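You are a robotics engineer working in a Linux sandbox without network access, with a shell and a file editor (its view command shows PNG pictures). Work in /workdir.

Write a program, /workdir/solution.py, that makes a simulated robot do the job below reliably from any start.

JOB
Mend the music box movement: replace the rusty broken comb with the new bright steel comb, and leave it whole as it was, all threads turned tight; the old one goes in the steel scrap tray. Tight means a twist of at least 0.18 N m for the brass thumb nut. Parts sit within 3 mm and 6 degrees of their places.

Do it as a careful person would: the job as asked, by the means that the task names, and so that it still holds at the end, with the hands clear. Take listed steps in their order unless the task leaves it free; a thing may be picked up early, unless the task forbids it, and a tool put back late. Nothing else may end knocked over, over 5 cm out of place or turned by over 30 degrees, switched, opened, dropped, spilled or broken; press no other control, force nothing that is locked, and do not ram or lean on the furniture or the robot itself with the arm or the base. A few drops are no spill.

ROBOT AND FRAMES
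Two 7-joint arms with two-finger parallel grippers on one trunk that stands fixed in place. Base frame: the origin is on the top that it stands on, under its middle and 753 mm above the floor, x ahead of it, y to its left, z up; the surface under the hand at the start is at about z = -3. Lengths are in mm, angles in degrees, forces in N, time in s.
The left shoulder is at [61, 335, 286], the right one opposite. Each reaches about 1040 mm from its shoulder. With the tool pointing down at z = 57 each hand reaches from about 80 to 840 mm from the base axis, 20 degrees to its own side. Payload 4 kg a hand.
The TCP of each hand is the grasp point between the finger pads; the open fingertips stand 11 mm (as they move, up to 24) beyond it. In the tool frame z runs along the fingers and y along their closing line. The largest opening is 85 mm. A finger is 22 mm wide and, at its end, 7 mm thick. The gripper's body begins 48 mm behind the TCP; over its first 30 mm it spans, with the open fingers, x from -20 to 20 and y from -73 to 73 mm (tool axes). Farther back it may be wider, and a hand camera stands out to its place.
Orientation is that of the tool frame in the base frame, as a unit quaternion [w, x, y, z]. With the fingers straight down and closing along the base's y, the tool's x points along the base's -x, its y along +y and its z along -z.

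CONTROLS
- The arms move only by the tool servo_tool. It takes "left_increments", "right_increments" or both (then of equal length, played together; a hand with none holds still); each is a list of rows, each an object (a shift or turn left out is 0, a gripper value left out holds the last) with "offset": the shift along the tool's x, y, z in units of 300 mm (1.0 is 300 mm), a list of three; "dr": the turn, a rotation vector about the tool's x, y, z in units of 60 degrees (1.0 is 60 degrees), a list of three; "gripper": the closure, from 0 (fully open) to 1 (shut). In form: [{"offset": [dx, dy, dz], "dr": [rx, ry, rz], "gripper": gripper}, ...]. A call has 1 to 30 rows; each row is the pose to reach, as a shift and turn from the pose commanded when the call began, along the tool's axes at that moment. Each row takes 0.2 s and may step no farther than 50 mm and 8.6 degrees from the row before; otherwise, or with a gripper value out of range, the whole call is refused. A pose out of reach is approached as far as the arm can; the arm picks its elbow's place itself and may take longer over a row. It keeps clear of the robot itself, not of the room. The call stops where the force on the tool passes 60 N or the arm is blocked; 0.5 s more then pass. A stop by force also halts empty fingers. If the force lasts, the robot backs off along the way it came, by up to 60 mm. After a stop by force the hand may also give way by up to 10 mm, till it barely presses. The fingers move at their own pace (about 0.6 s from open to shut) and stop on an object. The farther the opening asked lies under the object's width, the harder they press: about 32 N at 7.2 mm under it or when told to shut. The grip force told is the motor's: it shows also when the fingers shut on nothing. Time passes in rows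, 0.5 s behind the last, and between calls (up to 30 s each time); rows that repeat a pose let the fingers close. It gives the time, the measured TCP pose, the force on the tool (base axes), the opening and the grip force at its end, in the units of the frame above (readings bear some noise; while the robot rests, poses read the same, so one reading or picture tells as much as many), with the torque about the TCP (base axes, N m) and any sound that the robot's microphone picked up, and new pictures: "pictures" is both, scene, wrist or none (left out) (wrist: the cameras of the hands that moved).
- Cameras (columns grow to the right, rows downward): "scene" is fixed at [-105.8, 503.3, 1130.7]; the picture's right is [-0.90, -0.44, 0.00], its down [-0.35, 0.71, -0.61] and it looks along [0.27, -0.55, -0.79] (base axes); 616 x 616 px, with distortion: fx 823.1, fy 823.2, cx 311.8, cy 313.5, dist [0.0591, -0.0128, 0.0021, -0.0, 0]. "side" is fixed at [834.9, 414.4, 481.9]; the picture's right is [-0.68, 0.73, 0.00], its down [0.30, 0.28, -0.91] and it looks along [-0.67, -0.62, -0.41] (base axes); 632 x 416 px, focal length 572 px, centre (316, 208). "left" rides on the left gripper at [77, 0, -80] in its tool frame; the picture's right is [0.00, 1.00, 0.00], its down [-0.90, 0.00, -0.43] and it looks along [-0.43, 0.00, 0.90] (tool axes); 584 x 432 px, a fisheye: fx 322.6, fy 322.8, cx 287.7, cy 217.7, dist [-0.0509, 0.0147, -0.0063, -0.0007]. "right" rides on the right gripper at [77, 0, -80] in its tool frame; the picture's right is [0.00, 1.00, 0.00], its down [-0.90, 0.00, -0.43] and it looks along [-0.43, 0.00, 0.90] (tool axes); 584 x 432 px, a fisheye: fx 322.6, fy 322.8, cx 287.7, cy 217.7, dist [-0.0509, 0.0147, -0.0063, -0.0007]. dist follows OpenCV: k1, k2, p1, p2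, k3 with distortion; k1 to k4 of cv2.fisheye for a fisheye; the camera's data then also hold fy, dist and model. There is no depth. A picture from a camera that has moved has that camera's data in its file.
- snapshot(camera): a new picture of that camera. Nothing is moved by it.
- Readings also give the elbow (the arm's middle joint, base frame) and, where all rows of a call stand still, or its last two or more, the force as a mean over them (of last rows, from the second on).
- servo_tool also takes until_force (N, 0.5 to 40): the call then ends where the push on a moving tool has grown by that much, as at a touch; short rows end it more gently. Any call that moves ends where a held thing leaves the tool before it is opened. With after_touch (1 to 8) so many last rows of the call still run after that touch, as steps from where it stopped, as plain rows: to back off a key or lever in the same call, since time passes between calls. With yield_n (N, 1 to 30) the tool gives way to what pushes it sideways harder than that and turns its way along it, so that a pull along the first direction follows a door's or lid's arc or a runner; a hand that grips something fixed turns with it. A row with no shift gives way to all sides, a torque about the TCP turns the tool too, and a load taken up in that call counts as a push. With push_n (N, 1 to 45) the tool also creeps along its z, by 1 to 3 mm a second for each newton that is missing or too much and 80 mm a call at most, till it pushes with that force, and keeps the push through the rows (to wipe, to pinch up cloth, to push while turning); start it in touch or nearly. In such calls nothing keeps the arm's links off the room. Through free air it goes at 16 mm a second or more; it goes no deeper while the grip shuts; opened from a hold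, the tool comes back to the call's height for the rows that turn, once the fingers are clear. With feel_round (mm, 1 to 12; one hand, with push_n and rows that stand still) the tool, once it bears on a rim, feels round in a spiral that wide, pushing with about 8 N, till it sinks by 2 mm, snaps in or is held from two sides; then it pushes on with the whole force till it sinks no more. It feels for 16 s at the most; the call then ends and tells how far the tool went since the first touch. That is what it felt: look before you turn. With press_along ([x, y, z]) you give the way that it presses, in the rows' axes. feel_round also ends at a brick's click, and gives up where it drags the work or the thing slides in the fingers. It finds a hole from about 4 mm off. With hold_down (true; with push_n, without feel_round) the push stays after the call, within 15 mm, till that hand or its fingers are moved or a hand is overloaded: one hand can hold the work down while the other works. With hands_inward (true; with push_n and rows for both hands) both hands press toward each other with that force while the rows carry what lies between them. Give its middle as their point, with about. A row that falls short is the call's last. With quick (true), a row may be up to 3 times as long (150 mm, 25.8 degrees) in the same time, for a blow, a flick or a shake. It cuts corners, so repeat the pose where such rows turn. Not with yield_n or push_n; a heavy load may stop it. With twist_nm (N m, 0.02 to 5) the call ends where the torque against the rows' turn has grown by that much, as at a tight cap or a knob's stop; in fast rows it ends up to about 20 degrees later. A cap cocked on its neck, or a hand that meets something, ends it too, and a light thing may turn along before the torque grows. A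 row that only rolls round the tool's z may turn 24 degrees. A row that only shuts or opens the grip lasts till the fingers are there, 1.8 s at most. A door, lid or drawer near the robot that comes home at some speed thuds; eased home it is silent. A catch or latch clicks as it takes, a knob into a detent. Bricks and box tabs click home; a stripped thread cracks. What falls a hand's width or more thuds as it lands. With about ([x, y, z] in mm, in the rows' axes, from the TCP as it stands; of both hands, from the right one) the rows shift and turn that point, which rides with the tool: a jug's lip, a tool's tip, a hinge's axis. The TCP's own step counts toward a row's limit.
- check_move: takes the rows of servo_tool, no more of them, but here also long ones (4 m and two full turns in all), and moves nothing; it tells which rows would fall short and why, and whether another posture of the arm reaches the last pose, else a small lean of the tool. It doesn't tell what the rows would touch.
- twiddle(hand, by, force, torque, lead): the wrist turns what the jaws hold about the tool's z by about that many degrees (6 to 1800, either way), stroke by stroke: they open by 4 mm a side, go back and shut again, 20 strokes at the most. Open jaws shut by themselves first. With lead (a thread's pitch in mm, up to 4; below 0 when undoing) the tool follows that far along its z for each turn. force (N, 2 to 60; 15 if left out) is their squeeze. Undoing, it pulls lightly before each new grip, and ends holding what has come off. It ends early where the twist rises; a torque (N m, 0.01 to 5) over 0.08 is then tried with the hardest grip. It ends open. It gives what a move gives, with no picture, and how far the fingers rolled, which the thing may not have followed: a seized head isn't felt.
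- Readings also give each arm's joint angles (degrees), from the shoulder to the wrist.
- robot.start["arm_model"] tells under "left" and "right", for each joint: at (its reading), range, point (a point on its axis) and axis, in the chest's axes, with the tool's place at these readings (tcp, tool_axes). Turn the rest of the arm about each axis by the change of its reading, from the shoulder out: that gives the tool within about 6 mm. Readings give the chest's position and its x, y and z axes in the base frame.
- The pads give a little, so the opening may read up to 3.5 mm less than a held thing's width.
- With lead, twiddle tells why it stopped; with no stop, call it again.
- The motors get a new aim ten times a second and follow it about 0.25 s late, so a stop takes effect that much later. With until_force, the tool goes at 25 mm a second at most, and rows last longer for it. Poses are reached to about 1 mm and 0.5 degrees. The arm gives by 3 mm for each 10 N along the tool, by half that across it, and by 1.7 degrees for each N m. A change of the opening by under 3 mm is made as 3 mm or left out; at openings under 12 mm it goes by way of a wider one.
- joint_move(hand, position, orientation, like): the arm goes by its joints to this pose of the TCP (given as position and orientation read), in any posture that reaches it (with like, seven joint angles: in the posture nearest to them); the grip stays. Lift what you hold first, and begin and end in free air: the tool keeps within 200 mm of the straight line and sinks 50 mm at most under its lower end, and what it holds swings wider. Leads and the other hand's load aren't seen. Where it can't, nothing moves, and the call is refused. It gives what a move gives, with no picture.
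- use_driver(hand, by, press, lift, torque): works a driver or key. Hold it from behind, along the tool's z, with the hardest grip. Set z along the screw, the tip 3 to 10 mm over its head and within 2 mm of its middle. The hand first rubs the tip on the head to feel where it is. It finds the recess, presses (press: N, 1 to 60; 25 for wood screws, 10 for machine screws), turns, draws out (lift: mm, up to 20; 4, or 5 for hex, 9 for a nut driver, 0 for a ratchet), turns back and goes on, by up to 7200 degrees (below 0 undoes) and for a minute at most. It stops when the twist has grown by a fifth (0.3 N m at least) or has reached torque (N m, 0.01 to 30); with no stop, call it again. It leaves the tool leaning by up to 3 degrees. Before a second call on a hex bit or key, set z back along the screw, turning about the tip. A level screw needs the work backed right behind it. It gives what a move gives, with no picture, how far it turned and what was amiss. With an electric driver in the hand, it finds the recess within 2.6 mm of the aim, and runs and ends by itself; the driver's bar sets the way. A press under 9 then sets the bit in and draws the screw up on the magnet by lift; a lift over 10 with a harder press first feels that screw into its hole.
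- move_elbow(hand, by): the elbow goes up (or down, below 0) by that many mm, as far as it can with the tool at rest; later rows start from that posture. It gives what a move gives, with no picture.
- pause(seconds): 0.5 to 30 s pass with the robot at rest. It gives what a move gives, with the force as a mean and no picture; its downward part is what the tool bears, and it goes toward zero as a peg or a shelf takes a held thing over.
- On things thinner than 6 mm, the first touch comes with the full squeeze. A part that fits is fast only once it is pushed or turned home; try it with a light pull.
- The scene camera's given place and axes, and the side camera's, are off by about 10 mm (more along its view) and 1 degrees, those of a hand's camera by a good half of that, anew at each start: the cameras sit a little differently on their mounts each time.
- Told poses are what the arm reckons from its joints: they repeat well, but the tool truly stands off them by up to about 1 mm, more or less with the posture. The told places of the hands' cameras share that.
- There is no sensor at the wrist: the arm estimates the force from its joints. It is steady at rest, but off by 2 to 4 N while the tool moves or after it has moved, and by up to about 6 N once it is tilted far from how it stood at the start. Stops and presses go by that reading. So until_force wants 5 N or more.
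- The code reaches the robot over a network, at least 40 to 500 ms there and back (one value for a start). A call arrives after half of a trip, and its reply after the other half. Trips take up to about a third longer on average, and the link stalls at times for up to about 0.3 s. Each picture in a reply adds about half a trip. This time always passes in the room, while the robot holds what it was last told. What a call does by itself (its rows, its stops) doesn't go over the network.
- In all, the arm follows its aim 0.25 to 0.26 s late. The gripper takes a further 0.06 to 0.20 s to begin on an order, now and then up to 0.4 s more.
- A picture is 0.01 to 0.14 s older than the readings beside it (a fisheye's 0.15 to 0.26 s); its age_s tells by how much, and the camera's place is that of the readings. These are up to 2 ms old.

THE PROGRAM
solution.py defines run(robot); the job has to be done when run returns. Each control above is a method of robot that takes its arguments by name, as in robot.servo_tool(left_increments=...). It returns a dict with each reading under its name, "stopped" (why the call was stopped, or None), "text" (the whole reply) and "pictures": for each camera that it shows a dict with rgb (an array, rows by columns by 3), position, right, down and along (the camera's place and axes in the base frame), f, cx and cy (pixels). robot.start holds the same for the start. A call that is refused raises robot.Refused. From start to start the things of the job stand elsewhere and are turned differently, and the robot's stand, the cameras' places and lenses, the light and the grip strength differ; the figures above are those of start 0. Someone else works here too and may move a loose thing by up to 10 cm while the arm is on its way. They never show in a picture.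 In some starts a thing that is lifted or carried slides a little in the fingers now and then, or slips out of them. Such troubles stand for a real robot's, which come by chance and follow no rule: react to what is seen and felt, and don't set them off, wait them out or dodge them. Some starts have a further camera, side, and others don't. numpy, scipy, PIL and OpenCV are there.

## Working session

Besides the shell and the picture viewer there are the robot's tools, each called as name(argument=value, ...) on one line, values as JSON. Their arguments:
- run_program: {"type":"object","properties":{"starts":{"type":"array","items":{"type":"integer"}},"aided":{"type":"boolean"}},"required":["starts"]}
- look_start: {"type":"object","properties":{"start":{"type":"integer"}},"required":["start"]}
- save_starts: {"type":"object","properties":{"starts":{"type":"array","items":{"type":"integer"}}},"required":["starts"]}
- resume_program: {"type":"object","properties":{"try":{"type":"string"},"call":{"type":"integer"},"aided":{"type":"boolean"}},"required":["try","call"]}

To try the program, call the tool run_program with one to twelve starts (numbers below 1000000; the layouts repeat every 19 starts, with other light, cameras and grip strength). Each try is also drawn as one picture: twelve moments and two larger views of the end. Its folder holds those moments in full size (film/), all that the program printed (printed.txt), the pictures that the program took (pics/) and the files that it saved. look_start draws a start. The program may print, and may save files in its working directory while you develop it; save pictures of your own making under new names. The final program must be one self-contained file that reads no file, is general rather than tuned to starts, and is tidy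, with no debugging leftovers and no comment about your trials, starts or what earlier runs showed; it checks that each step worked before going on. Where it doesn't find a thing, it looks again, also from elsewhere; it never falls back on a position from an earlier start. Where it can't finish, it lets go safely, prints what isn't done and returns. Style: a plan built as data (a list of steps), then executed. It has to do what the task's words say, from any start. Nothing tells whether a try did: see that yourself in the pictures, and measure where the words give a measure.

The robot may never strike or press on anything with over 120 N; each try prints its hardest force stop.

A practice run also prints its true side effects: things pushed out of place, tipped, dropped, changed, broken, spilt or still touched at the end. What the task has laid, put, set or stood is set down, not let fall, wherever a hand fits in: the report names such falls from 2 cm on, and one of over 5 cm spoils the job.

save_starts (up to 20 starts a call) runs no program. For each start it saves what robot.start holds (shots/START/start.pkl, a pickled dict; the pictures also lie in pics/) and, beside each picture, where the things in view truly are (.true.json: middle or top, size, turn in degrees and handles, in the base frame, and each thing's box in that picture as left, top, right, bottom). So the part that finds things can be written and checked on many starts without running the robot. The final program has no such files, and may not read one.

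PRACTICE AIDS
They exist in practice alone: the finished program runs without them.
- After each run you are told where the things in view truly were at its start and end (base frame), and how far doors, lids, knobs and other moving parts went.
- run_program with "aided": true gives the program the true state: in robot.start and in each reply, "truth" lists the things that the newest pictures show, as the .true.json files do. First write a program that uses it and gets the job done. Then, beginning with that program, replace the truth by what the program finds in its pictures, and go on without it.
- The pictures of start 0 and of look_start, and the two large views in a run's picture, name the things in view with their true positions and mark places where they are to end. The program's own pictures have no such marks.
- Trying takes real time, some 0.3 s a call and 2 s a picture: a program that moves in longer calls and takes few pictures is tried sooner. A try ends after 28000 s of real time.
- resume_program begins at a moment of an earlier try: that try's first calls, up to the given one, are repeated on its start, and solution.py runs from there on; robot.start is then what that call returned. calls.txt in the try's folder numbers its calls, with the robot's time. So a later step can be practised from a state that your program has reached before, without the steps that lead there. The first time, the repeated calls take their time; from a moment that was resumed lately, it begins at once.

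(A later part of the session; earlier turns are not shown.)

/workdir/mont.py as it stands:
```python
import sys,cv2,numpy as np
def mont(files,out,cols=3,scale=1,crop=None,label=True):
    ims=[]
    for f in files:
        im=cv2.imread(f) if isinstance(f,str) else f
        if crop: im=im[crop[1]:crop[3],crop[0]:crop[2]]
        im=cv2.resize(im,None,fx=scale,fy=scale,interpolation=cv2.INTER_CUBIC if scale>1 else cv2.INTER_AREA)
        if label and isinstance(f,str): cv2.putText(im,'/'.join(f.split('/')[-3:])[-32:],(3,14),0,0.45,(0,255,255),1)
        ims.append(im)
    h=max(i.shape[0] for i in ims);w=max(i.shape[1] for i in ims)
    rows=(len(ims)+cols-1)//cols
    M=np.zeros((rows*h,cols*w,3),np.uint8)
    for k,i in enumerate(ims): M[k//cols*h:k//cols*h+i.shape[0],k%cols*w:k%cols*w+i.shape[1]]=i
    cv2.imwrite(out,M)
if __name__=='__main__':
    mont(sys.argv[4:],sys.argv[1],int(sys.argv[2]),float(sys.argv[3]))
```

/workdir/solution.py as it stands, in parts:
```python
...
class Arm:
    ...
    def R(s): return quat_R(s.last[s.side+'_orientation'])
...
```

```bash
cd /workdir && for s in 12 17; do echo == $s; sed -n 1,19p runs/008_start$s/printed.txt | sed -e 's/ F \[.*w / /' | cut -c1-170; done; python3 - <<'E'
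import pickle
for s in range(19):
    d=pickle.load(open(f'shots/{s}/start.pkl','rb')); print(s,[round(v) for v in d['left_joint angles']],[round(v) for v in d['right_joint angles']],d['right_elbow'], d['arm_model']['right']['axis'][0])
E
```

```text
== 12
go e[-0.1  0.1 -0.3] t 0.9 [426.0, 172.3, 319.7] [-0.1 -0.  -0.2] 85.2 0.0 J [ -3  16 -35  89   9  78 148] None
go e[-0.5 -0.6  0. ] t 2.1 [435.9, -145.5, 320.0] [ 0.1 -0.1 -0.1] 85.2 0.1 J [  0  19 -36  85  11  79 143] None
go e[-0.4  0.   0.2] t 4.2 [269.6, 170.0, 290.2] [-0.1 11.7 -0.1] 85.2 0.0 J [ -5   5 -38 107  -3  79 148] None
go e[ 0.2 -0.6  0. ] t 8.0 [360.2, 429.4, 330.0] [ 0.  0. 60.] 85.2 0.1 J [-29   2 -11 101   0  78 138] None
go e[-0.5  0.   0.4] t 10.0 [269.5, -110.0, 290.4] [ 0.1 12.  -0.2] 85.2 0.1 J [  3  11 -42 102  -1  78 135] None
go e[-0.1  0.3 -0.2] t 12.6 [253.0, 14.8, 153.8] [-0.2  0.1 14.8] 85.2 0.0 J [ 33  28 -39 108  22  51 112] None
elbow t 15.5 [253.1, 14.8, 154.3] [ 0.   0.  14.7] 85.2 0.0 J [ 59  23  -2 109   1  48 133] None
right hand out of reach, approached as far as the arm can: row 1
go e[-0.5 -0.3 -0.3] t 16.9 [228.5, 7.7, 123.7] [-0.1 -0.1 14.8] 85.2 0.1 J [ 63  24  -1 115   1  41 131] None
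go e[0.5 0.2 0.6] t 19.1 [258.5, 16.0, 124.6] [ 0.2 25.  15.2] 85.2 0.0 J [ 45  39  -6  92 -11  69 150] None
go e[ 0.   0.  -0.3] t 23.0 [229.0, 8.0, 123.7] [  0.2   0.1 -75. ] 85.2 0.0 J [ 80  25  23 116 -14  42  56] None
go e[-0.2  0.3  0.1] t 26.8 [228.8, 8.3, 124.1] [  -0.2    0.  -165.1] 85.2 0.1 J [ 97  29  47 116 -30  47 -18] None
go e[ 0.4  0.1 -0.7] t 29.9 [229.4, 8.1, 123.3] [ -0.1  -0.1 134.7] 85.2 0.1 J [107  36  64 116 -41  54 -66] None
go e[-0.1  0.1  0. ] t 35.1 [228.9, 8.1, 124.0] [  0.2  -0.1 -74.9] 85.2 0.0 J [ 81  25  23 116 -14  42  56] None
go e[-0.3  0.5  0. ] t 37.4 [147.7, 209.5, 124.0] [  0.1  -0.2 -90. ] 85.2 0.0 J [ 94  43  24  81 -19  60  24] None
go e[ 0.6 -0.1 -0.7] t 40.0 [148.6, 208.9, 63.3] [   0.1    0.1 -108.2] 85.2 0.1 J [ 96  49  28  84 -26  54  11] None
go e[ 0.3  0.3 -0.1] t 42.6 [148.3, 209.3, 63.9] [  0.2  -0.  -70.5] 85.2 0.1 J [ 91  47  18  84 -17  51  42] None
go e[ 0.2 -0.3 -0.4] t 45.5 [148.2, 208.7, 123.6] [  -0.2   -0.  -122.6] 85.2 0.1 J [ 99  44  33  82 -26  62  -4] None
go e[-121.2  -12.1    0.1] t 48.0 [107.8, -4.1, 124.1] [  -0.     0.2 -107.6] 39.6 0.0 J [107  21  33 124 -18  39  10] None
== 17
go e[ 0.   0.  -0.1] t 0.8 [363.8, 96.2, 351.4] [0.  0.  0.1] 85.0 0.0 J [ 21  11 -21  87   4  83 138] None
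go e[-0.2 -0.1 -0.1] t 1.6 [476.0, -377.7, 337.8] [ 0.1 -0.2 -0. ] 85.0 0.0 J [  40   24   72   85  -23   87 -149] None
go e[-0.5  0.4  0.3] t 3.0 [269.5, 170.4, 290.3] [-0.1 11.8 -0. ] 85.0 0.1 J [ 13   4 -18 107  -5  79 150] None
go e[-0.8 -0.4 -0.2] t 6.0 [359.2, 429.6, 329.8] [-0.1 -0.1 59.7] 85.0 0.2 J [-12   1   7 102   0  78 139] None
go e[-0.3 -0.1 -0.5] t 8.8 [269.7, -110.1, 289.5] [-0.4 11.8 -0.3] 85.0 0.0 J [ 100   41  106  104  -36  101 -168] None
go e[-0.3 -0.2 -0.8] t 10.5 [270.3, -56.5, 149.2] [ -0.2  -0.1 -10.2] 85.0 0.1 J [ 106   62  105  120  -59   87 -173] None
elbow t 11.6 [270.4, -56.1, 149.9] [  0.    0.  -10.1] 85.0 0.0 J [ 106   60  103  120  -58   85 -174] None
right hand out of reach, approached as far as the arm can: row 1
go e[20.1 -3.9 24. ] t 12.4 [266.1, -55.9, 144.0] [  0.   -0.1 -10.2] 85.0 0.0 J [ 107   60  102  121  -58   84 -174] None
go e[20.2 -4.1 24.2] t 13.9 [295.7, -61.3, 144.2] [ 0.  25.2 -9.9] 85.0 0.1 J [  79   58   83  105  -55  101 -169] None
go e[42.9 -8.9 23.7] t 15.2 [288.9, -60.9, 143.7] [ -3.8  19.9 -30.6] 85.0 0.1 J [  82   74  106  112  -64  117 -176] None
go e[42.8 -9.8 23.6] t 16.1 [288.8, -61.8, 143.6] [ -3.8  20.1 -31.1] 85.0 0.0 J [  82   74  105  112  -64  117 -176] None
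go e[ 43.1 -10.6  23.4] t 17.1 [289.1, -62.6, 143.4] [ -3.8  20.1 -31.1] 85.0 0.1 J [  82   74  105  112  -64  117 -175] None
go e[ 42.9 -10.8  23. ] t 21.6 [288.9, -62.8, 143.0] [ 13.2 -15.5 117.6] 85.0 0.1 J [ 79  42  69 112 -49  79 -48] None
go e[ 203.  -257.8  -25.4] t 23.1 [409.0, -151.8, 94.6] [  8.9 -14.4 128.9] 85.0 0.0 J [ 56  50  62 103 -49  77 -25] None
go e[ 182.5 -251.9  -18.4] t 26.2 [388.5, -145.9, 41.6] [14.7  7.8 43.4] 84.7 0.1 J [  63   65   74  109  -64   84 -100] None
go e[ 181.8 -257.4  -23.8] t 28.7 [387.8, -151.4, 36.2] [ 13.1 -13.4 110.3] 84.3 0.2 J [ 56  58  62 109 -59  75 -33] None
go e[ 204.1 -262.3  -31.2] t 30.0 [410.1, -156.3, 88.8] [ 10.3 -17.6 127.5] 85.0 0.1 J [ 53  52  62 102 -50  81 -23] None
go e[ 41.5 -11.1  23.8] t 31.6 [287.5, -63.1, 143.8] [ 13.3 -15.4 117.6] 39.9 0.1 J [ 80  42  70 112 -50  80 -48] None
0 [6, 24, -34, 88, 14, 72, 138] [36, 27, 65, 86, -24, 82, -151] [222.8, -221.0, 657.9] [0.0, 0.0, 1.0]
1 [26, 12, -16, 84, 3, 84, 138] [-42, 40, -86, 92, 40, 86, 133] [250.0, -518.0, 610.8] [0.0, 0.0, 1.0]
2 [2, 19, -32, 90, 10, 74, 144] [-21, 27, -50, 89, 21, 74, 148] [234.0, -404.0, 662.2] [0.0, 0.0, 1.0]
3 [-1, 20, -39, 86, 13, 78, 141] [-29, 30, -67, 81, 27, 87, 144] [234.1, -437.1, 654.0] [0.0, 0.0, 1.0]
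4 [3, 22, -37, 83, 13, 80, 140] [-38, 33, -78, 86, 32, 87, 141] [230.0, -476.1, 642.0] [0.0, 0.0, 1.0]
5 [-6, 14, -36, 89, 8, 79, 149] [-34, 30, -71, 81, 28, 88, 144] [225.2, -450.9, 654.0] [0.0, 0.0, 1.0]
6 [-14, 10, -38, 94, 6, 78, 155] [-12, 19, -48, 90, 14, 78, 143] [185.0, -364.9, 685.9] [0.0, 0.0, 1.0]
7 [0, 22, -38, 91, 14, 72, 139] [-6, 19, -41, 93, 13, 73, 143] [190.9, -351.9, 685.0] [0.0, 0.0, 1.0]
8 [-5, 14, -35, 88, 8, 80, 149] [-17, 32, -52, 86, 25, 76, 142] [262.9, -401.0, 646.9] [0.0, 0.0, 1.0]
9 [-6, 18, -40, 94, 12, 72, 144] [-17, 18, -53, 86, 14, 84, 143] [176.0, -373.1, 688.0] [0.0, 0.0, 1.0]
10 [-29, 29, -61, 89, 26, 78, 146] [0, 22, -39, 88, 14, 76, 140] [212.0, -337.0, 678.2] [0.0, 0.0, 1.0]
11 [0, 18, -36, 84, 10, 81, 144] [-34, 45, -75, 78, 43, 88, 143] [298.9, -503.0, 586.0] [0.0, 0.0, 1.0]
12 [-3, 16, -35, 89, 9, 78, 148] [1, 21, -35, 92, 13, 71, 142] [206.8, -334.9, 680.1] [0.0, 0.0, 1.0]
13 [-1, 22, -40, 90, 14, 74, 140] [-24, 34, -64, 84, 30, 81, 139] [265.2, -429.1, 640.1] [0.0, 0.0, 1.0]
14 [-40, 22, -77, 99, 22, 77, 139] [2, 22, -35, 91, 13, 71, 140] [212.9, -332.0, 678.1] [0.0, 0.0, 1.0]
15 [3, 20, -33, 86, 11, 77, 143] [-22, 26, -48, 90, 20, 73, 151] [221.1, -404.0, 668.1] [0.0, 0.0, 1.0]
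16 [0, 21, -38, 85, 13, 78, 141] [-38, 31, -76, 84, 30, 88, 143] [222.9, -468.9, 648.2] [0.0, 0.0, 1.0]
17 [21, 11, -21, 87, 4, 83, 138] [40, 24, 72, 85, -23, 87, -149] [203.1, -221.9, 667.0] [0.0, 0.0, 1.0]
18 [0, 16, -34, 82, 9, 85, 146] [-2, 20, -39, 87, 13, 78, 142] [198.1, -341.1, 683.0] [0.0, 0.0, 1.0]
```

```bash
cd /workdir && python3 mont.py v/m.png 3 1 runs/008_start{3,7,8}/sr.png runs/008_start{3,7,8}/k2.png runs/008_start{3,7,8}/c1.png runs/008_start{10,12}/k4.png runs/008_start12/sl.png
```

```text
(no output)
```

View /workdir/v/m.png

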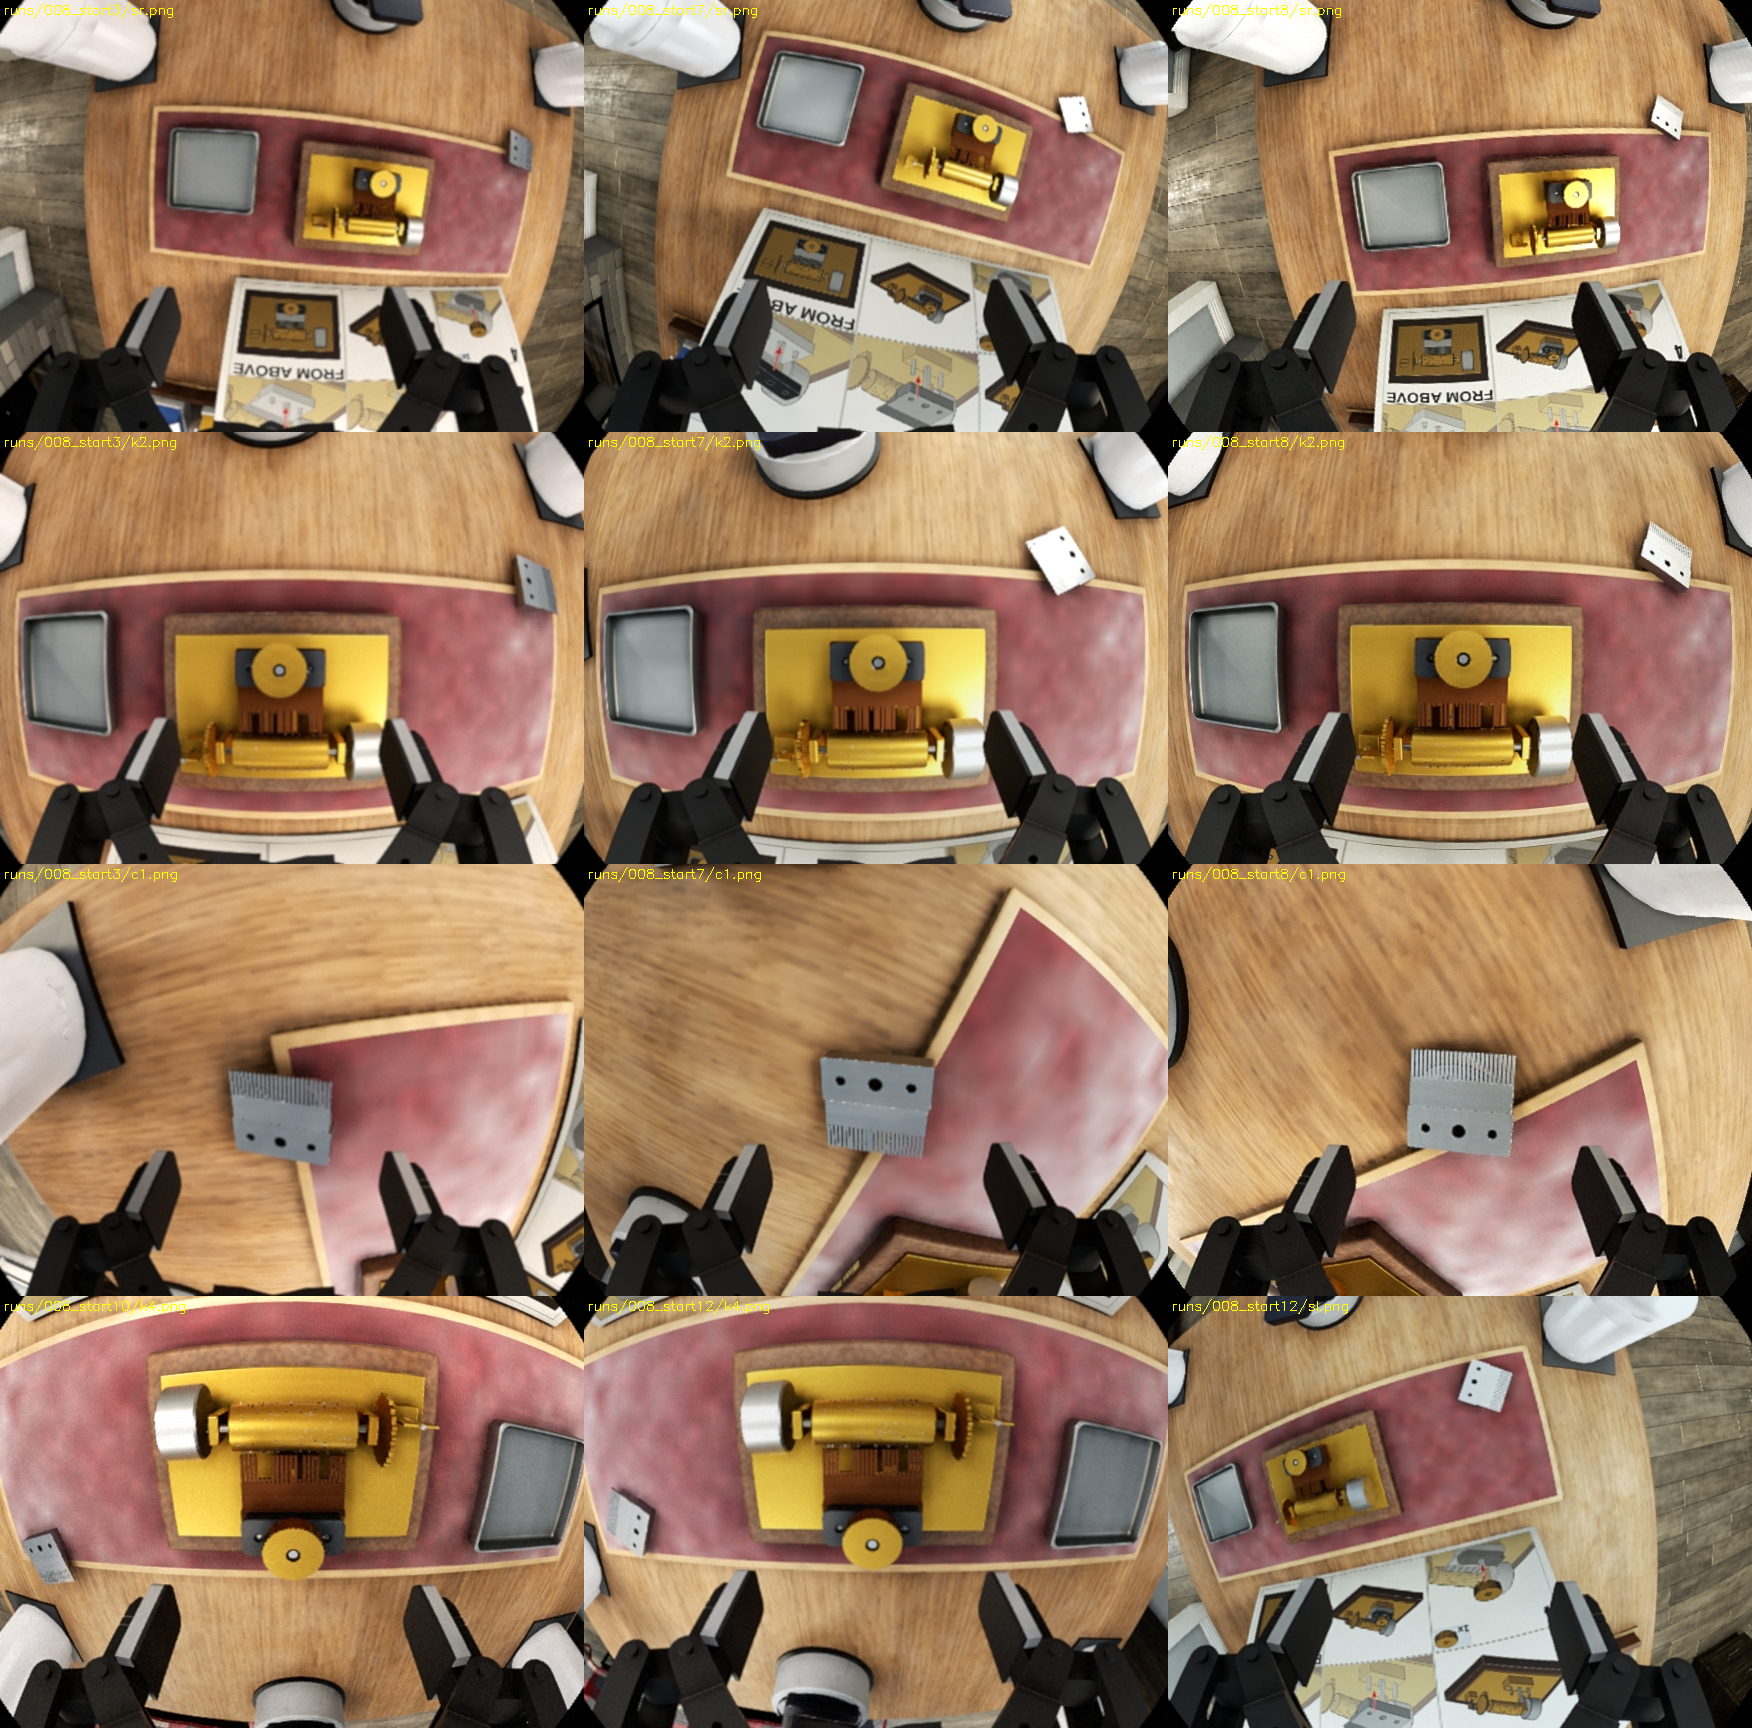

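```bash
cd /workdir && cat > aided1.py <<'E'
import numpy as np, cv2, pickle
from scipy.spatial.transform import Rotation as Rot
np.set_printoptions(suppress=True,precision=2,linewidth=200)
LOG=open('log.txt','w')
def log(*a): print(*a,file=LOG,flush=True)
def turn(v): return Rot.from_rotvec(v,degrees=True).as_matrix()
def rotvec(R): return Rot.from_matrix(R).as_rotvec(degrees=True)
def pose(p=(0,0,0),R=np.eye(3)):
    T=np.eye(4); T[:3,:3]=R; T[:3,3]=p; return T
def Rz(a): return turn([0,0,a])
DOWN=np.diag([-1.,1,-1]); inv=np.linalg.inv; norm=np.linalg.norm
def tool(p,yaw,pitch=0): return pose(p,Rz(yaw)@DOWN@turn([0,pitch,0]))
def wrap(a,mid=0): return (a-mid+180)%360-180+mid
def split(R):
    u=R[:,2]; ax=np.cross([0,0,1],u); lean=ax/max(norm(ax),1e-9)*np.degrees(np.arccos(np.clip(u[2],-1,1)))
    F=turn(-lean)@R
    return lean,np.degrees(np.arctan2(F[1,0],F[0,0]))
def up(T,h): return pose([0,0,h])@T
TR={}
class Arm:
    def __init__(s,robot,side):
        s.r=robot; s.side=side; s.sg=1 if side=='left' else -1; s.note(robot.start); s.aim=s.T.copy(); s.sh=np.array([60,330*s.sg])
    def note(s,r,tag=None):
        s.last=r; k=s.side; q=r[k+'_orientation']
        s.T=pose(r[k+'_position'],Rot.from_quat(q[1:]+q[:1]).as_matrix()); s.w=r[k+'_gripper_width']; s.F=np.array(r[k+'_contact_force']); s.J=np.array(r[k+'_joint angles']); s.Tq=r[k+'_ft_torque']
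        for t in r.get('truth') or []:
            if 'centre' in t: TR[t['name']]=t
    def show(s,tag):
        r=s.last;e=(s.T-s.aim)[:3,3]; l,y=split(s.T[:3,:3]@DOWN)
        ex=' | '.join(l for l in r['text'].split('\n') if not l.startswith(('time_s','left_','right_','chest','left joints','right joints')))
        log('%6.1f %s %-8s'%(r['time_s'],s.side[0],tag),s.T[:3,3].round(1),'%.1f'%y,l.round(1),'e',e.round(1),'F',s.F,'Tz',s.Tq[2],'w',s.w,r[s.side+'_grip_force'],'J',s.J.round().astype(int),ex[:150])
    def mid(s,p):
        d=s.sh-p[:2]; return np.degrees(np.arctan2(d[1],d[0]))-20*s.sg
    def send(s,rows,**kw):
        s.note(s.r.servo_tool(**{s.side+'_increments':rows},**kw))
    def move(s,T,w=None,step=40,tag='move',**kw):
        l0,y0=split(s.aim[:3,:3]@DOWN); l1,y1=split(T[:3,:3]@DOWN); p0=s.aim[:3,3].copy(); p1=T[:3,3]
        m0=s.mid(p0); y0=wrap(y0,m0); y1=wrap(y1,wrap(s.mid(p1),m0))
        n=int(max(1,np.ceil(norm(p1-p0)/step),np.ceil((abs(y1-y0)+norm(l1-l0))/8.2)))
        path=[pose(p0+(p1-p0)*f,turn(l0+(l1-l0)*f)@Rz(y0+(y1-y0)*f)@DOWN) for f in np.arange(1,n+1)/n]
        for k in range(0,n,20):
            rows=[]
            for P in path[k:k+20]:
                D=inv(s.aim)@P; rows.append({'offset':(D[:3,3]/300).tolist(),'dr':(rotvec(D[:3,:3])/60).tolist()})
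                if w is not None: rows[-1]['gripper']=1-w/85
            s.send(rows,**kw); s.aim=P; s.show(tag)
            if s.last['stopped'] or norm((s.T-P)[:3,3])>6:
                s.aim=s.T.copy(); return False
        return True
    def settle(s,T):
        for i in range(3):
            e=(T-s.T)[:3,3]
            log('      off',e.round(2))
            if norm(e[:2])<0.25: return
            s.move(pose(e)@s.aim,tag='settle')
        log('      off',(T-s.T)[:3,3].round(2))
    def roll(s,a,dz=0,step=20,**kw):
        n=int(np.ceil(abs(a)/step))
        s.send([{'offset':[0,0,dz*i/n/300],'dr':[0,0,a*i/n/60]} for i in range(1,n+1)],**kw)
        s.aim=s.aim@pose([0,0,dz],Rz(a)); 
        if s.last['stopped']: s.aim=s.aim@pose(R=Rz(rotvec((inv(s.aim)@s.T)[:3,:3])[2]))
        s.show('roll')
    def grip(s,w): s.send([{'gripper':1-w/85}]); s.show('grip')
    def posture(s,T):
        p=T[:3,3]; d=p[:2]-s.sh; b=np.degrees(np.arctan2(d[1],d[0]))
        y=wrap(split(T[:3,:3]@DOWN)[1]-s.mid(p))*-s.sg
        like=[-s.sg*b-15-0.2*y,25,-25-0.28*y,110,15,50,0.82*y]
        q=Rot.from_matrix(T[:3,:3]).as_quat()
        s.note(s.r.joint_move(hand=s.side,position=p.tolist(),orientation=[q[3],*q[:3]],like=like)); s.aim=T.copy(); s.show('posture'); log('like',np.round(like))
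    def snap(s,name,cam=None):
        r=s.r.snapshot(camera=cam or s.side); s.note(r)
        pickle.dump({'pic':r['pictures'][cam or s.side],'truth':list(TR.values()),'p':s.T[:3,3],'R':s.T[:3,:3],'w':s.w,'side':s.side},open(name+'.pkl','wb'))
        cv2.imwrite(name+'.png',r['pictures'][cam or s.side]['rgb'][:,:,::-1]); ts(name)
def ts(tag=''):
    log('      ',tag,' '.join('%s%s/%g/%s'%(n.split()[0],[int(v) for v in t['centre']],t['yaw'],t.get('tilt')) for n,t in TR.items() if any(k in n for k in ('comb','clamp','thumb')) or n=='music box movement'))
def run(robot):
    L=Arm(robot,'left'); R=Arm(robot,'right')
    for A in (L,R):
        p=A.T[:3,3]
        A.move(tool([p[0],p[1],max(p[2],330)],0))
        A.move(tool([330,p[1]*0.8,340],0))
    L.posture(tool([340,430,350],60))
    R.posture(tool([270,-90,290],0,12)); R.snap('sr')
    def M():
        m=TR['music box movement']; y=m['yaw']+90
        return pose([*m['centre'][:2],m['foot_top_z'][0]],Rz(y))@pose([-30,0,0])
    M0=M(); M0[:2,3]=(M0[:2,3]+TR['brass thumb nut']['centre'][:2])/2
    def views(A,n):
        s=A.sg
        A.move(M0@tool([30,0,125],0,25),w=85); A.snap(n+'0')
        A.move(M0@tool([0,0,120],90*s)); A.snap(n+'1')
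        A.move(M0@tool([0,0,120],180*s)); A.snap(n+'2')
    views(R,'k')
    R.move(M0@tool([0,0,120],-235),w=38)
    R.move(M0@tool([0,0,86],-235),step=12)
    for k in range(8):
        if k: R.grip(36); R.snap('u%d'%k); R.roll(275,step=23)
        R.grip(0 if k==0 else 22); R.roll(-275,-275/360,twist_nm=0.4); ts()
    R.move(up(R.aim,3),step=2,tag='pull'); ts()
    R.move(up(R.aim,25),step=4,tag='pull'); R.snap('nut_h')
    hold={}
    spots=[M0@pose([x,y,0]) for x in (-35,30,90) for y in (125,185,245)]
    c=np.array(TR['bright steel comb']['centre'])
    spots=[S for S in spots if norm(S[:3,3]-c)>85]
    S={'nut':spots[0],'bar':spots[-1]}
    R.move(S['nut']@tool([0,0,120],-180)); R.move(S['nut']@tool([0,0,35],-180)); R.move(S['nut']@tool([0,0,15],-180),step=1.5,until_force=6); R.grip(40); R.move(up(R.aim,35)); R.snap('nut_d'); R.move(S['nut']@tool([0,0,120],-180),w=64)
    R.move(M0@tool([0,0,110],-180)); R.snap('nonut'); G=M0@tool([0,0,73.5],-180); R.move(G,step=12); R.settle(G); R.snap('bar_pre'); R.grip(0); R.snap('bar_g')
    for h in (4,8,22): R.move(up(R.aim,h),step=3,tag='pull'); ts()
    R.snap('bar_h'); R.move(up(R.aim,15))
    R.move(S['bar']@tool([0,0,120],-180)); R.move(S['bar']@tool([0,0,32],-180)); R.move(S['bar']@tool([0,0,12],-180),step=1.5,until_force=6); R.grip(64); R.move(up(R.aim,35)); R.snap('bar_d'); R.move(S['bar']@tool([0,0,140],-180))
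    R.move(tool([280,-100,230],-120)); R.move(tool([330,-400,340],-90))
    L.move(tool([300,120,300],30)); L.posture(M0@tool([30,0,220],0,10))
    views(L,'l')
    L.move(M0@tool([0,0,110],0),w=66); L.snap('nobar'); G=M0@tool([0,0,61],0); L.move(G,step=12); L.settle(G); L.grip(0); L.snap('old_g')
    for h in (4,8,8,28): L.move(up(L.aim,h),step=3,tag='pull'); ts()
    L.snap('old_h'); L.move(up(L.aim,15))
    tr=M0@pose([10,-190,4])
    L.move(tr@tool([-13,0,120],0)); L.snap('tray_h'); L.move(tr@tool([-13,0,32],0)); L.move(tr@tool([-13,0,10],0),step=1.5,until_force=6); L.grip(60); L.move(up(L.aim,40)); L.snap('old_d'); L.move(up(L.aim,80))
    views(L,'e'); L.move(M0@tool([0,0,100],90,-30)); L.snap('e3'); L.move(M0@tool([0,0,100],0,-30)); L.snap('e4'); L.move(M0@tool([0,0,105],0)); L.snap('e5')
    L.move(tool([280,100,230],60)); L.move(tool([340,430,350],90))
    R.move(tool([300,-120,300],-90)); R.posture(M0@tool([30,0,220],-90))
    for name,key,wd,h,seat,off in (('new','bright steel comb',52,22,40,-13.5),('bar','black clamp bar',50,22.5,51,0),('nut','brass thumb nut',27,26,66,0)):
        t=TR[key]; y=t['yaw']+90 if name!='nut' else 0
        P=pose([*t['centre'][:2],M0[2,3]],Rz(y))@pose([off,0,0]); 
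        flip=0 if abs(wrap(y-R.mid(P[:3,3])))<90 else -180
        R.move(P@tool([0,0,120],flip),w=wd+16); R.move(P@tool([0,0,55],flip)); R.snap(name+'_p'); R.move(P@tool([0,0,h],flip),step=10); R.grip(0); R.move(P@tool([0,0,120],flip),step=20); R.snap(name+'_h1')
        R.move(M0@tool([0,0,120],flip)); R.move(M0@tool([0,0,h+74+12],flip)); R.snap(name+'_h2')
        G=M0@tool([0,0,h+74+2],flip); R.move(G); 
        m=M(); t=TR[key]; c=(m@pose([-off,0,0]))[:2,3]-t['centre'][:2]; log('truth off',c); G=pose([*c,0])@R.T; G[:3,:3]=R.aim[:3,:3]
        R.settle(G); R.snap(name+'_h3')
        R.move(up(R.aim,seat-76-3),step=2,until_force=6,tag='insert'); R.snap(name+'_i')
        if R.T[2,3]>M0[2,3]+seat+h+3:
            R.send([{}]*3,push_n=6,feel_round=3); R.aim=R.T.copy(); R.show('feel'); ts()
            R.move(up(R.aim,M0[2,3]+seat+h-3-R.T[2,3]),step=2,until_force=6,tag='insert'); ts()
        if name!='nut': R.grip(wd+12); R.move(M0@tool([0,0,120],flip),step=20); R.snap(name+'_s')
    R.grip(36); R.move(pose(R.aim[:3,3],(M0@tool([0,0,0],35))[:3,:3]))
    for k in range(8):
        if k: R.grip(36); R.snap('t%d'%k); R.roll(-260,step=23)
        R.grip(22); R.roll(260,260/360,twist_nm=0.4); ts()
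    R.grip(36); R.roll(-260,step=23); R.grip(0)
    for k in range(22): R.roll(8,step=3); ts()
    R.grip(40); R.move(up(R.aim,40)); R.snap('end')
E
cp aided1.py solution.py
```

```text
(no output)
```

run_program(starts=[0,1,2,4,6,9,11,16], aided=true)

```text
start 0: the program crashed; ended at 24 s after 7 calls; force stops 0; side effects: none; picture: runs/009_start0/film.png
truly, at the start (base frame, mm): music box movement middle [262.0, -36.0, 42.0], turned -100.0 degrees; bright steel comb middle [273.0, 111.0, 10.0], turned 93.0 degrees; black clamp bar middle [233.0, -30.0, 60.0], turned -100.0 degrees; brass thumb nut middle [233.0, -30.0, 72.0], turned -100.0 degrees; rusty broken comb middle [246.0, -33.0, 50.0], turned -100.0 degrees; steel scrap tray top [209.0, -219.0, 9.0], turned -100.0 degrees; blue model chapel middle [607.0, -377.0, 79.0], turned 80.0 degrees; yellow model bakery middle [626.0, -265.0, 67.0], turned 80.0 degrees; music box movement leaflet middle [468.0, -122.0, 130.0], turned -100.0 degrees; red model lodge middle [683.0, 54.0, 69.0], turned 80.0 degrees; green model mill middle [703.0, 165.0, 72.0], turned 80.0 degrees; red project board middle [262.0, -36.0, 1.0], turned -100.0 degrees; white plug middle [695.0, -439.0, 12.0], turned 80.0 degrees; white plug middle [716.0, -324.0, 12.0], turned 80.0 degrees; black light hub middle [655.0, -106.0, 31.0], turned 80.0 degrees; white plug middle [726.0, -266.0, 12.0], turned 80.0 degrees
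truly, at the end (base frame, mm): music box movement middle [262.0, -36.0, 42.0], turned -100.0 degrees; bright steel comb middle [273.0, 111.0, 10.0], turned 93.0 degrees; black clamp bar middle [233.0, -30.0, 60.0], turned -100.0 degrees; brass thumb nut middle [233.0, -30.0, 72.0], turned -100.0 degrees; rusty broken comb middle [246.0, -33.0, 50.0], turned -100.0 degrees; steel scrap tray top [209.0, -219.0, 9.0], turned -100.0 degrees; music box movement leaflet middle [468.0, -122.0, 130.0], turned -100.0 degrees; red project board middle [262.0, -36.0, 1.0], turned -100.0 degrees; steel scrap tray middle [209.0, -219.0, 14.0], turned -100.0 degrees
Traceback (most recent call last):
  File "solution.py", line 83, in run
    R.posture(tool([270,-90,290],0,12)); R.snap('sr')
                                         ~~~~~~^^^^^^
  File "solution.py", line 71, in snap
    r=s.r.snapshot(camera=cam or s.side); s.note(r)
                                          ~~~~~~^^^
  File "solution.py", line 24, in note
    s.last=r; k=s.side; q=r[k+'_orientation']
                          ~^^^^^^^^^^^^^^^^^^
KeyError: 'right_orientation'

start 1: the program crashed; ended at 13 s after 7 calls; force stops 0; side effects: none; picture: runs/009_start1/film.png
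truly, at the start (base frame, mm): music box movement middle [261.0, -45.0, 42.0], turned -97.0 degrees; bright steel comb middle [191.0, 127.0, 10.0], turned 104.0 degrees; black clamp bar middle [231.0, -42.0, 60.0], turned -97.0 degrees; brass thumb nut middle [231.0, -42.0, 72.0], turned -97.0 degrees; rusty broken comb middle [245.0, -43.0, 50.0], turned -97.0 degrees; steel scrap tray top [219.0, -232.0, 9.0], turned -97.0 degrees; yellow model bakery middle [633.0, -262.0, 66.0], turned 82.0 degrees; music box movement leaflet middle [482.0, -87.0, 129.0], turned -97.0 degrees; blue model chapel middle [618.0, -374.0, 78.0], turned 82.0 degrees; black light hub middle [655.0, -101.0, 31.0], turned 82.0 degrees; steel scrap tray middle [219.0, -232.0, 14.0], turned -97.0 degrees; red project board middle [261.0, -45.0, 1.0], turned -97.0 degrees; brown project board middle [760.0, -116.0, 16.0], turned 82.0 degrees; green model mill middle [692.0, 171.0, 71.0], turned 82.0 degrees
truly, at the end (base frame, mm): music box movement middle [261.0, -45.0, 42.0], turned -97.0 degrees; bright steel comb middle [191.0, 127.0, 10.0], turned 104.0 degrees; black clamp bar middle [231.0, -42.0, 60.0], turned -97.0 degrees; brass thumb nut middle [231.0, -42.0, 72.0], turned -97.0 degrees; rusty broken comb middle [245.0, -43.0, 50.0], turned -97.0 degrees; steel scrap tray top [219.0, -232.0, 9.0], turned -97.0 degrees; red project board middle [261.0, -45.0, 1.0], turned -97.0 degrees; music box movement leaflet middle [482.0, -87.0, 129.0], turned -97.0 degrees; steel scrap tray middle [219.0, -232.0, 14.0], turned -97.0 degrees
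Traceback (most recent call last):
  File "solution.py", line 83, in run
    R.posture(tool([270,-90,290],0,12)); R.snap('sr')
                                         ~~~~~~^^^^^^
  File "solution.py", line 71, in snap
    r=s.r.snapshot(camera=cam or s.side); s.note(r)
                                          ~~~~~~^^^
  File "solution.py", line 24, in note
    s.last=r; k=s.side; q=r[k+'_orientation']
                          ~^^^^^^^^^^^^^^^^^^
KeyError: 'right_orientation'

start 2: the program crashed; ended at 10 s after 7 calls; force stops 0; side effects: none; picture: runs/009_start2/film.png
truly, at the start (base frame, mm): music box movement middle [284.0, -36.0, 40.0], turned -93.0 degrees; bright steel comb middle [255.0, 127.0, 9.0], turned -154.0 degrees; black clamp bar middle [254.0, -34.0, 59.0], turned -93.0 degrees; brass thumb nut middle [254.0, -34.0, 71.0], turned -93.0 degrees; rusty broken comb middle [267.0, -35.0, 49.0], turned -93.0 degrees; steel scrap tray top [253.0, -224.0, 7.0], turned -93.0 degrees; music box movement leaflet middle [502.0, -32.0, 128.0], turned -92.0 degrees; yellow model bakery middle [673.0, -220.0, 65.0], turned 87.0 degrees; blue model chapel middle [667.0, -332.0, 77.0], turned 87.0 degrees; red model lodge middle [691.0, 104.0, 68.0], turned 87.0 degrees; steel scrap tray middle [253.0, -224.0, 12.0], turned -93.0 degrees; green model mill middle [697.0, 217.0, 70.0], turned 87.0 degrees; black light hub middle [682.0, -58.0, 29.0], turned 87.0 degrees; red project board middle [284.0, -36.0, -1.0], turned -93.0 degrees; brown project board middle [787.0, -64.0, 14.0], turned 87.0 degrees
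truly, at the end (base frame, mm): music box movement middle [284.0, -36.0, 40.0], turned -93.0 degrees; bright steel comb middle [255.0, 127.0, 9.0], turned -154.0 degrees; black clamp bar middle [254.0, -34.0, 59.0], turned -93.0 degrees; brass thumb nut middle [254.0, -34.0, 71.0], turned -93.0 degrees; rusty broken comb middle [267.0, -35.0, 49.0], turned -93.0 degrees; steel scrap tray top [253.0, -224.0, 7.0], turned -93.0 degrees; red project board middle [284.0, -36.0, -1.0], turned -93.0 degrees; steel scrap tray middle [253.0, -224.0, 12.0], turned -93.0 degrees; music box movement leaflet middle [502.0, -32.0, 128.0], turned -92.0 degrees
Traceback (most recent call last):
  File "solution.py", line 83, in run
    R.posture(tool([270,-90,290],0,12)); R.snap('sr')
                                         ~~~~~~^^^^^^
  File "solution.py", line 71, in snap
    r=s.r.snapshot(camera=cam or s.side); s.note(r)
                                          ~~~~~~^^^
  File "solution.py", line 24, in note
    s.last=r; k=s.side; q=r[k+'_orientation']
                          ~^^^^^^^^^^^^^^^^^^
KeyError: 'right_orientation'

start 4: the program crashed; ended at 13 s after 7 calls; force stops 0; side effects: none; picture: runs/009_start4/film.png
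truly, at the start (base frame, mm): music box movement middle [267.0, -51.0, 40.0], turned -100.0 degrees; bright steel comb middle [218.0, 176.0, 8.0], turned -34.0 degrees; black clamp bar middle [237.0, -46.0, 58.0], turned -100.0 degrees; brass thumb nut middle [237.0, -46.0, 70.0], turned -100.0 degrees; rusty broken comb middle [251.0, -48.0, 48.0], turned -100.0 degrees; steel scrap tray top [215.0, -235.0, 7.0], turned -100.0 degrees; music box movement leaflet middle [464.0, -167.0, 127.0], turned -99.0 degrees; yellow model bakery middle [632.0, -279.0, 64.0], turned 80.0 degrees; blue model chapel middle [613.0, -390.0, 76.0], turned 80.0 degrees; red model lodge middle [687.0, 41.0, 67.0], turned 80.0 degrees; green model mill middle [707.0, 152.0, 69.0], turned 80.0 degrees; black light hub middle [660.0, -119.0, 29.0], turned 80.0 degrees; red project board middle [267.0, -51.0, -1.0], turned -100.0 degrees; steel scrap tray middle [215.0, -235.0, 12.0], turned -100.0 degrees; white plug middle [752.0, -165.0, 10.0], turned 80.0 degrees; brown project board middle [764.0, -137.0, 14.0], turned 80.0 degrees
truly, at the end (base frame, mm): music box movement middle [267.0, -51.0, 40.0], turned -100.0 degrees; bright steel comb middle [218.0, 176.0, 8.0], turned -34.0 degrees; black clamp bar middle [237.0, -46.0, 58.0], turned -100.0 degrees; brass thumb nut middle [237.0, -46.0, 70.0], turned -100.0 degrees; rusty broken comb middle [251.0, -48.0, 48.0], turned -100.0 degrees; steel scrap tray top [215.0, -235.0, 7.0], turned -100.0 degrees; music box movement leaflet middle [464.0, -167.0, 127.0], turned -99.0 degrees; red project board middle [267.0, -51.0, -1.0], turned -100.0 degrees; steel scrap tray middle [215.0, -235.0, 12.0], turned -100.0 degrees
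Traceback (most recent call last):
  File "solution.py", line 83, in run
    R.posture(tool([270,-90,290],0,12)); R.snap('sr')
                                         ~~~~~~^^^^^^
  File "solution.py", line 71, in snap
    r=s.r.snapshot(camera=cam or s.side); s.note(r)
                                          ~~~~~~^^^
  File "solution.py", line 24, in note
    s.last=r; k=s.side; q=r[k+'_orientation']
                          ~^^^^^^^^^^^^^^^^^^
KeyError: 'right_orientation'

start 6: the program crashed; ended at 9 s after 7 calls; force stops 0; side effects: none; picture: runs/009_start6/film.png
truly, at the start (base frame, mm): music box movement middle [240.0, 6.0, 40.0], turned -85.0 degrees; bright steel comb middle [164.0, 227.0, 8.0], turned 146.0 degrees; black clamp bar middle [211.0, 4.0, 58.0], turned -85.0 degrees; brass thumb nut middle [210.0, 4.0, 70.0], turned -85.0 degrees; rusty broken comb middle [224.0, 5.0, 48.0], turned -85.0 degrees; steel scrap tray top [236.0, -185.0, 7.0], turned -85.0 degrees; music box movement leaflet middle [458.0, 25.0, 127.0], turned -85.0 degrees; yellow model bakery middle [652.0, -122.0, 64.0], turned 95.0 degrees; green model mill middle [615.0, 314.0, 69.0], turned 95.0 degrees; blue model chapel middle [661.0, -234.0, 76.0], turned 95.0 degrees; steel scrap tray middle [236.0, -185.0, 12.0], turned -85.0 degrees; red project board middle [240.0, 6.0, -1.0], turned -85.0 degrees; black light hub middle [638.0, 40.0, 29.0], turned 95.0 degrees
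truly, at the end (base frame, mm): music box movement middle [240.0, 6.0, 40.0], turned -85.0 degrees; bright steel comb middle [164.0, 227.0, 8.0], turned 146.0 degrees; black clamp bar middle [211.0, 4.0, 58.0], turned -85.0 degrees; brass thumb nut middle [210.0, 4.0, 70.0], turned -85.0 degrees; rusty broken comb middle [224.0, 5.0, 48.0], turned -85.0 degrees; steel scrap tray top [236.0, -185.0, 7.0], turned -85.0 degrees; steel scrap tray middle [236.0, -185.0, 12.0], turned -85.0 degrees; music box movement leaflet middle [458.0, 25.0, 127.0], turned -85.0 degrees; red project board middle [240.0, 6.0, -1.0], turned -85.0 degrees; green model mill middle [615.0, 314.0, 69.0], turned 95.0 degrees; yellow model bakery middle [652.0, -122.0, 64.0], turned 95.0 degrees
Traceback (most recent call last):
  File "solution.py", line 83, in run
    R.posture(tool([270,-90,290],0,12)); R.snap('sr')
                                         ~~~~~~^^^^^^
  File "solution.py", line 71, in snap
    r=s.r.snapshot(camera=cam or s.side); s.note(r)
                                          ~~~~~~^^^
  File "solution.py", line 24, in note
    s.last=r; k=s.side; q=r[k+'_orientation']
                          ~^^^^^^^^^^^^^^^^^^
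KeyError: 'right_orientation'

start 9: the program crashed; ended at 9 s after 7 calls; force stops 0; side effects: none; picture: runs/009_start9/film.png
truly, at the start (base frame, mm): music box movement middle [299.0, 17.0, 38.0], turned -86.0 degrees; bright steel comb middle [281.0, 180.0, 6.0], turned 165.0 degrees; black clamp bar middle [269.0, 15.0, 56.0], turned -86.0 degrees; brass thumb nut middle [269.0, 15.0, 68.0], turned -86.0 degrees; rusty broken comb middle [283.0, 16.0, 46.0], turned -86.0 degrees; steel scrap tray top [292.0, -174.0, 5.0], turned -86.0 degrees; music box movement leaflet middle [520.0, -3.0, 126.0], turned -88.0 degrees; red model lodge middle [686.0, 206.0, 65.0], turned 94.0 degrees; red project board middle [299.0, 17.0, -3.0], turned -86.0 degrees; steel scrap tray middle [292.0, -174.0, 10.0], turned -86.0 degrees; green model mill middle [678.0, 319.0, 68.0], turned 94.0 degrees; black light hub middle [697.0, 44.0, 27.0], turned 94.0 degrees; yellow model bakery middle [708.0, -117.0, 63.0], turned 94.0 degrees; blue model chapel middle [715.0, -230.0, 75.0], turned 94.0 degrees
truly, at the end (base frame, mm): music box movement middle [299.0, 17.0, 38.0], turned -86.0 degrees; bright steel comb middle [281.0, 180.0, 6.0], turned 165.0 degrees; black clamp bar middle [269.0, 15.0, 56.0], turned -86.0 degrees; brass thumb nut middle [269.0, 15.0, 68.0], turned -86.0 degrees; rusty broken comb middle [283.0, 16.0, 46.0], turned -86.0 degrees; steel scrap tray top [292.0, -174.0, 5.0], turned -86.0 degrees; steel scrap tray middle [292.0, -174.0, 10.0], turned -86.0 degrees; red project board middle [299.0, 17.0, -3.0], turned -86.0 degrees; music box movement leaflet middle [520.0, -3.0, 126.0], turned -88.0 degrees
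Traceback (most recent call last):
  File "solution.py", line 83, in run
    R.posture(tool([270,-90,290],0,12)); R.snap('sr')
                                         ~~~~~~^^^^^^
  File "solution.py", line 71, in snap
    r=s.r.snapshot(camera=cam or s.side); s.note(r)
                                          ~~~~~~^^^
  File "solution.py", line 24, in note
    s.last=r; k=s.side; q=r[k+'_orientation']
                          ~^^^^^^^^^^^^^^^^^^
KeyError: 'right_orientation'

start 11: the program crashed; ended at 12 s after 7 calls; force stops 0; side effects: none; picture: runs/009_start11/film.png
truly, at the start (base frame, mm): music box movement middle [232.0, -17.0, 36.0], turned -103.0 degrees; bright steel comb middle [271.0, 154.0, 5.0], turned -121.0 degrees; black clamp bar middle [203.0, -11.0, 55.0], turned -103.0 degrees; brass thumb nut middle [203.0, -11.0, 67.0], turned -103.0 degrees; rusty broken comb middle [216.0, -14.0, 45.0], turned -103.0 degrees; steel scrap tray top [170.0, -198.0, 3.0], turned -103.0 degrees; yellow model bakery middle [585.0, -264.0, 61.0], turned 77.0 degrees; blue model chapel middle [560.0, -374.0, 73.0], turned 77.0 degrees; white plug middle [671.0, -328.0, 6.0], turned 77.0 degrees; white plug middle [684.0, -270.0, 6.0], turned 77.0 degrees; white plug middle [645.0, -441.0, 6.0], turned 77.0 degrees; black light hub middle [621.0, -106.0, 25.0], turned 77.0 degrees; music box movement leaflet middle [453.0, -57.0, 124.0], turned -103.0 degrees; white plug middle [710.0, -157.0, 6.0], turned 77.0 degrees; white lead middle [757.0, -407.0, 2.0]; brown project board middle [724.0, -130.0, 10.0], turned 77.0 degrees
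truly, at the end (base frame, mm): music box movement middle [232.0, -17.0, 36.0], turned -103.0 degrees; bright steel comb middle [271.0, 154.0, 5.0], turned -121.0 degrees; black clamp bar middle [203.0, -11.0, 55.0], turned -103.0 degrees; brass thumb nut middle [203.0, -11.0, 67.0], turned -103.0 degrees; rusty broken comb middle [216.0, -14.0, 45.0], turned -103.0 degrees; steel scrap tray top [170.0, -198.0, 3.0], turned -103.0 degrees; music box movement leaflet middle [453.0, -57.0, 124.0], turned -103.0 degrees; red project board middle [232.0, -17.0, -5.0], turned -103.0 degrees; steel scrap tray middle [170.0, -198.0, 8.0], turned -103.0 degrees; yellow model bakery middle [585.0, -264.0, 61.0], turned 77.0 degrees; black light hub middle [621.0, -106.0, 25.0], turned 77.0 degrees
Traceback (most recent call last):
  File "solution.py", line 83, in run
    R.posture(tool([270,-90,290],0,12)); R.snap('sr')
                                         ~~~~~~^^^^^^
  File "solution.py", line 71, in snap
    r=s.r.snapshot(camera=cam or s.side); s.note(r)
                                          ~~~~~~^^^
  File "solution.py", line 24, in note
    s.last=r; k=s.side; q=r[k+'_orientation']
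                          ~^^^^^^^^^^^^^^^^^^
KeyError: 'right_orientation'

start 16: the program crashed; ended at 11 s after 7 calls; force stops 0; side effects: none; picture: runs/009_start16/film.png
truly, at the start (base frame, mm): music box movement middle [249.0, -21.0, 44.0], turned -102.0 degrees; bright steel comb middle [257.0, 182.0, 13.0], turned -108.0 degrees; black clamp bar middle [220.0, -15.0, 63.0], turned -102.0 degrees; brass thumb nut middle [220.0, -15.0, 75.0], turned -102.0 degrees; rusty broken comb middle [233.0, -18.0, 53.0], turned -102.0 degrees; steel scrap tray top [189.0, -202.0, 11.0], turned -102.0 degrees; yellow model bakery middle [604.0, -264.0, 69.0], turned 78.0 degrees; music box movement leaflet middle [461.0, -73.0, 132.0], turned -102.0 degrees; blue model chapel middle [580.0, -375.0, 81.0], turned 78.0 degrees; red model lodge middle [673.0, 52.0, 72.0], turned 78.0 degrees; green model mill middle [697.0, 163.0, 74.0], turned 78.0 degrees; black light hub middle [639.0, -106.0, 33.0], turned 78.0 degrees; white plug middle [691.0, -327.0, 14.0], turned 78.0 degrees; white plug middle [704.0, -269.0, 14.0], turned 78.0 degrees; red project board middle [249.0, -21.0, 3.0], turned -102.0 degrees; white plug middle [667.0, -440.0, 14.0], turned 78.0 degrees
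truly, at the end (base frame, mm): music box movement middle [249.0, -21.0, 44.0], turned -102.0 degrees; bright steel comb middle [257.0, 182.0, 13.0], turned -108.0 degrees; black clamp bar middle [220.0, -15.0, 63.0], turned -102.0 degrees; brass thumb nut middle [220.0, -15.0, 75.0], turned -102.0 degrees; rusty broken comb middle [233.0, -18.0, 53.0], turned -102.0 degrees; steel scrap tray top [189.0, -202.0, 11.0], turned -102.0 degrees; music box movement leaflet middle [461.0, -73.0, 132.0], turned -102.0 degrees; red project board middle [249.0, -21.0, 3.0], turned -102.0 degrees; steel scrap tray middle [189.0, -202.0, 16.0], turned -102.0 degrees; yellow model bakery middle [604.0, -264.0, 69.0], turned 78.0 degrees; black light hub middle [639.0, -106.0, 33.0], turned 78.0 degrees
Traceback (most recent call last):
  File "solution.py", line 83, in run
    R.posture(tool([270,-90,290],0,12)); R.snap('sr')
                                         ~~~~~~^^^^^^
  File "solution.py", line 71, in snap
    r=s.r.snapshot(camera=cam or s.side); s.note(r)
                                          ~~~~~~^^^
  File "solution.py", line 24, in note
    s.last=r; k=s.side; q=r[k+'_orientation']
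                          ~^^^^^^^^^^^^^^^^^^
KeyError: 'right_orientation'
```

```bash
cd /workdir; wc -l runs/009*/log.txt
```

```text
   8 runs/009_start0/log.txt
   8 runs/009_start1/log.txt
   8 runs/009_start11/log.txt
   8 runs/009_start16/log.txt
   8 runs/009_start2/log.txt
   8 runs/009_start4/log.txt
   8 runs/009_start6/log.txt
   8 runs/009_start9/log.txt
  64 total
```

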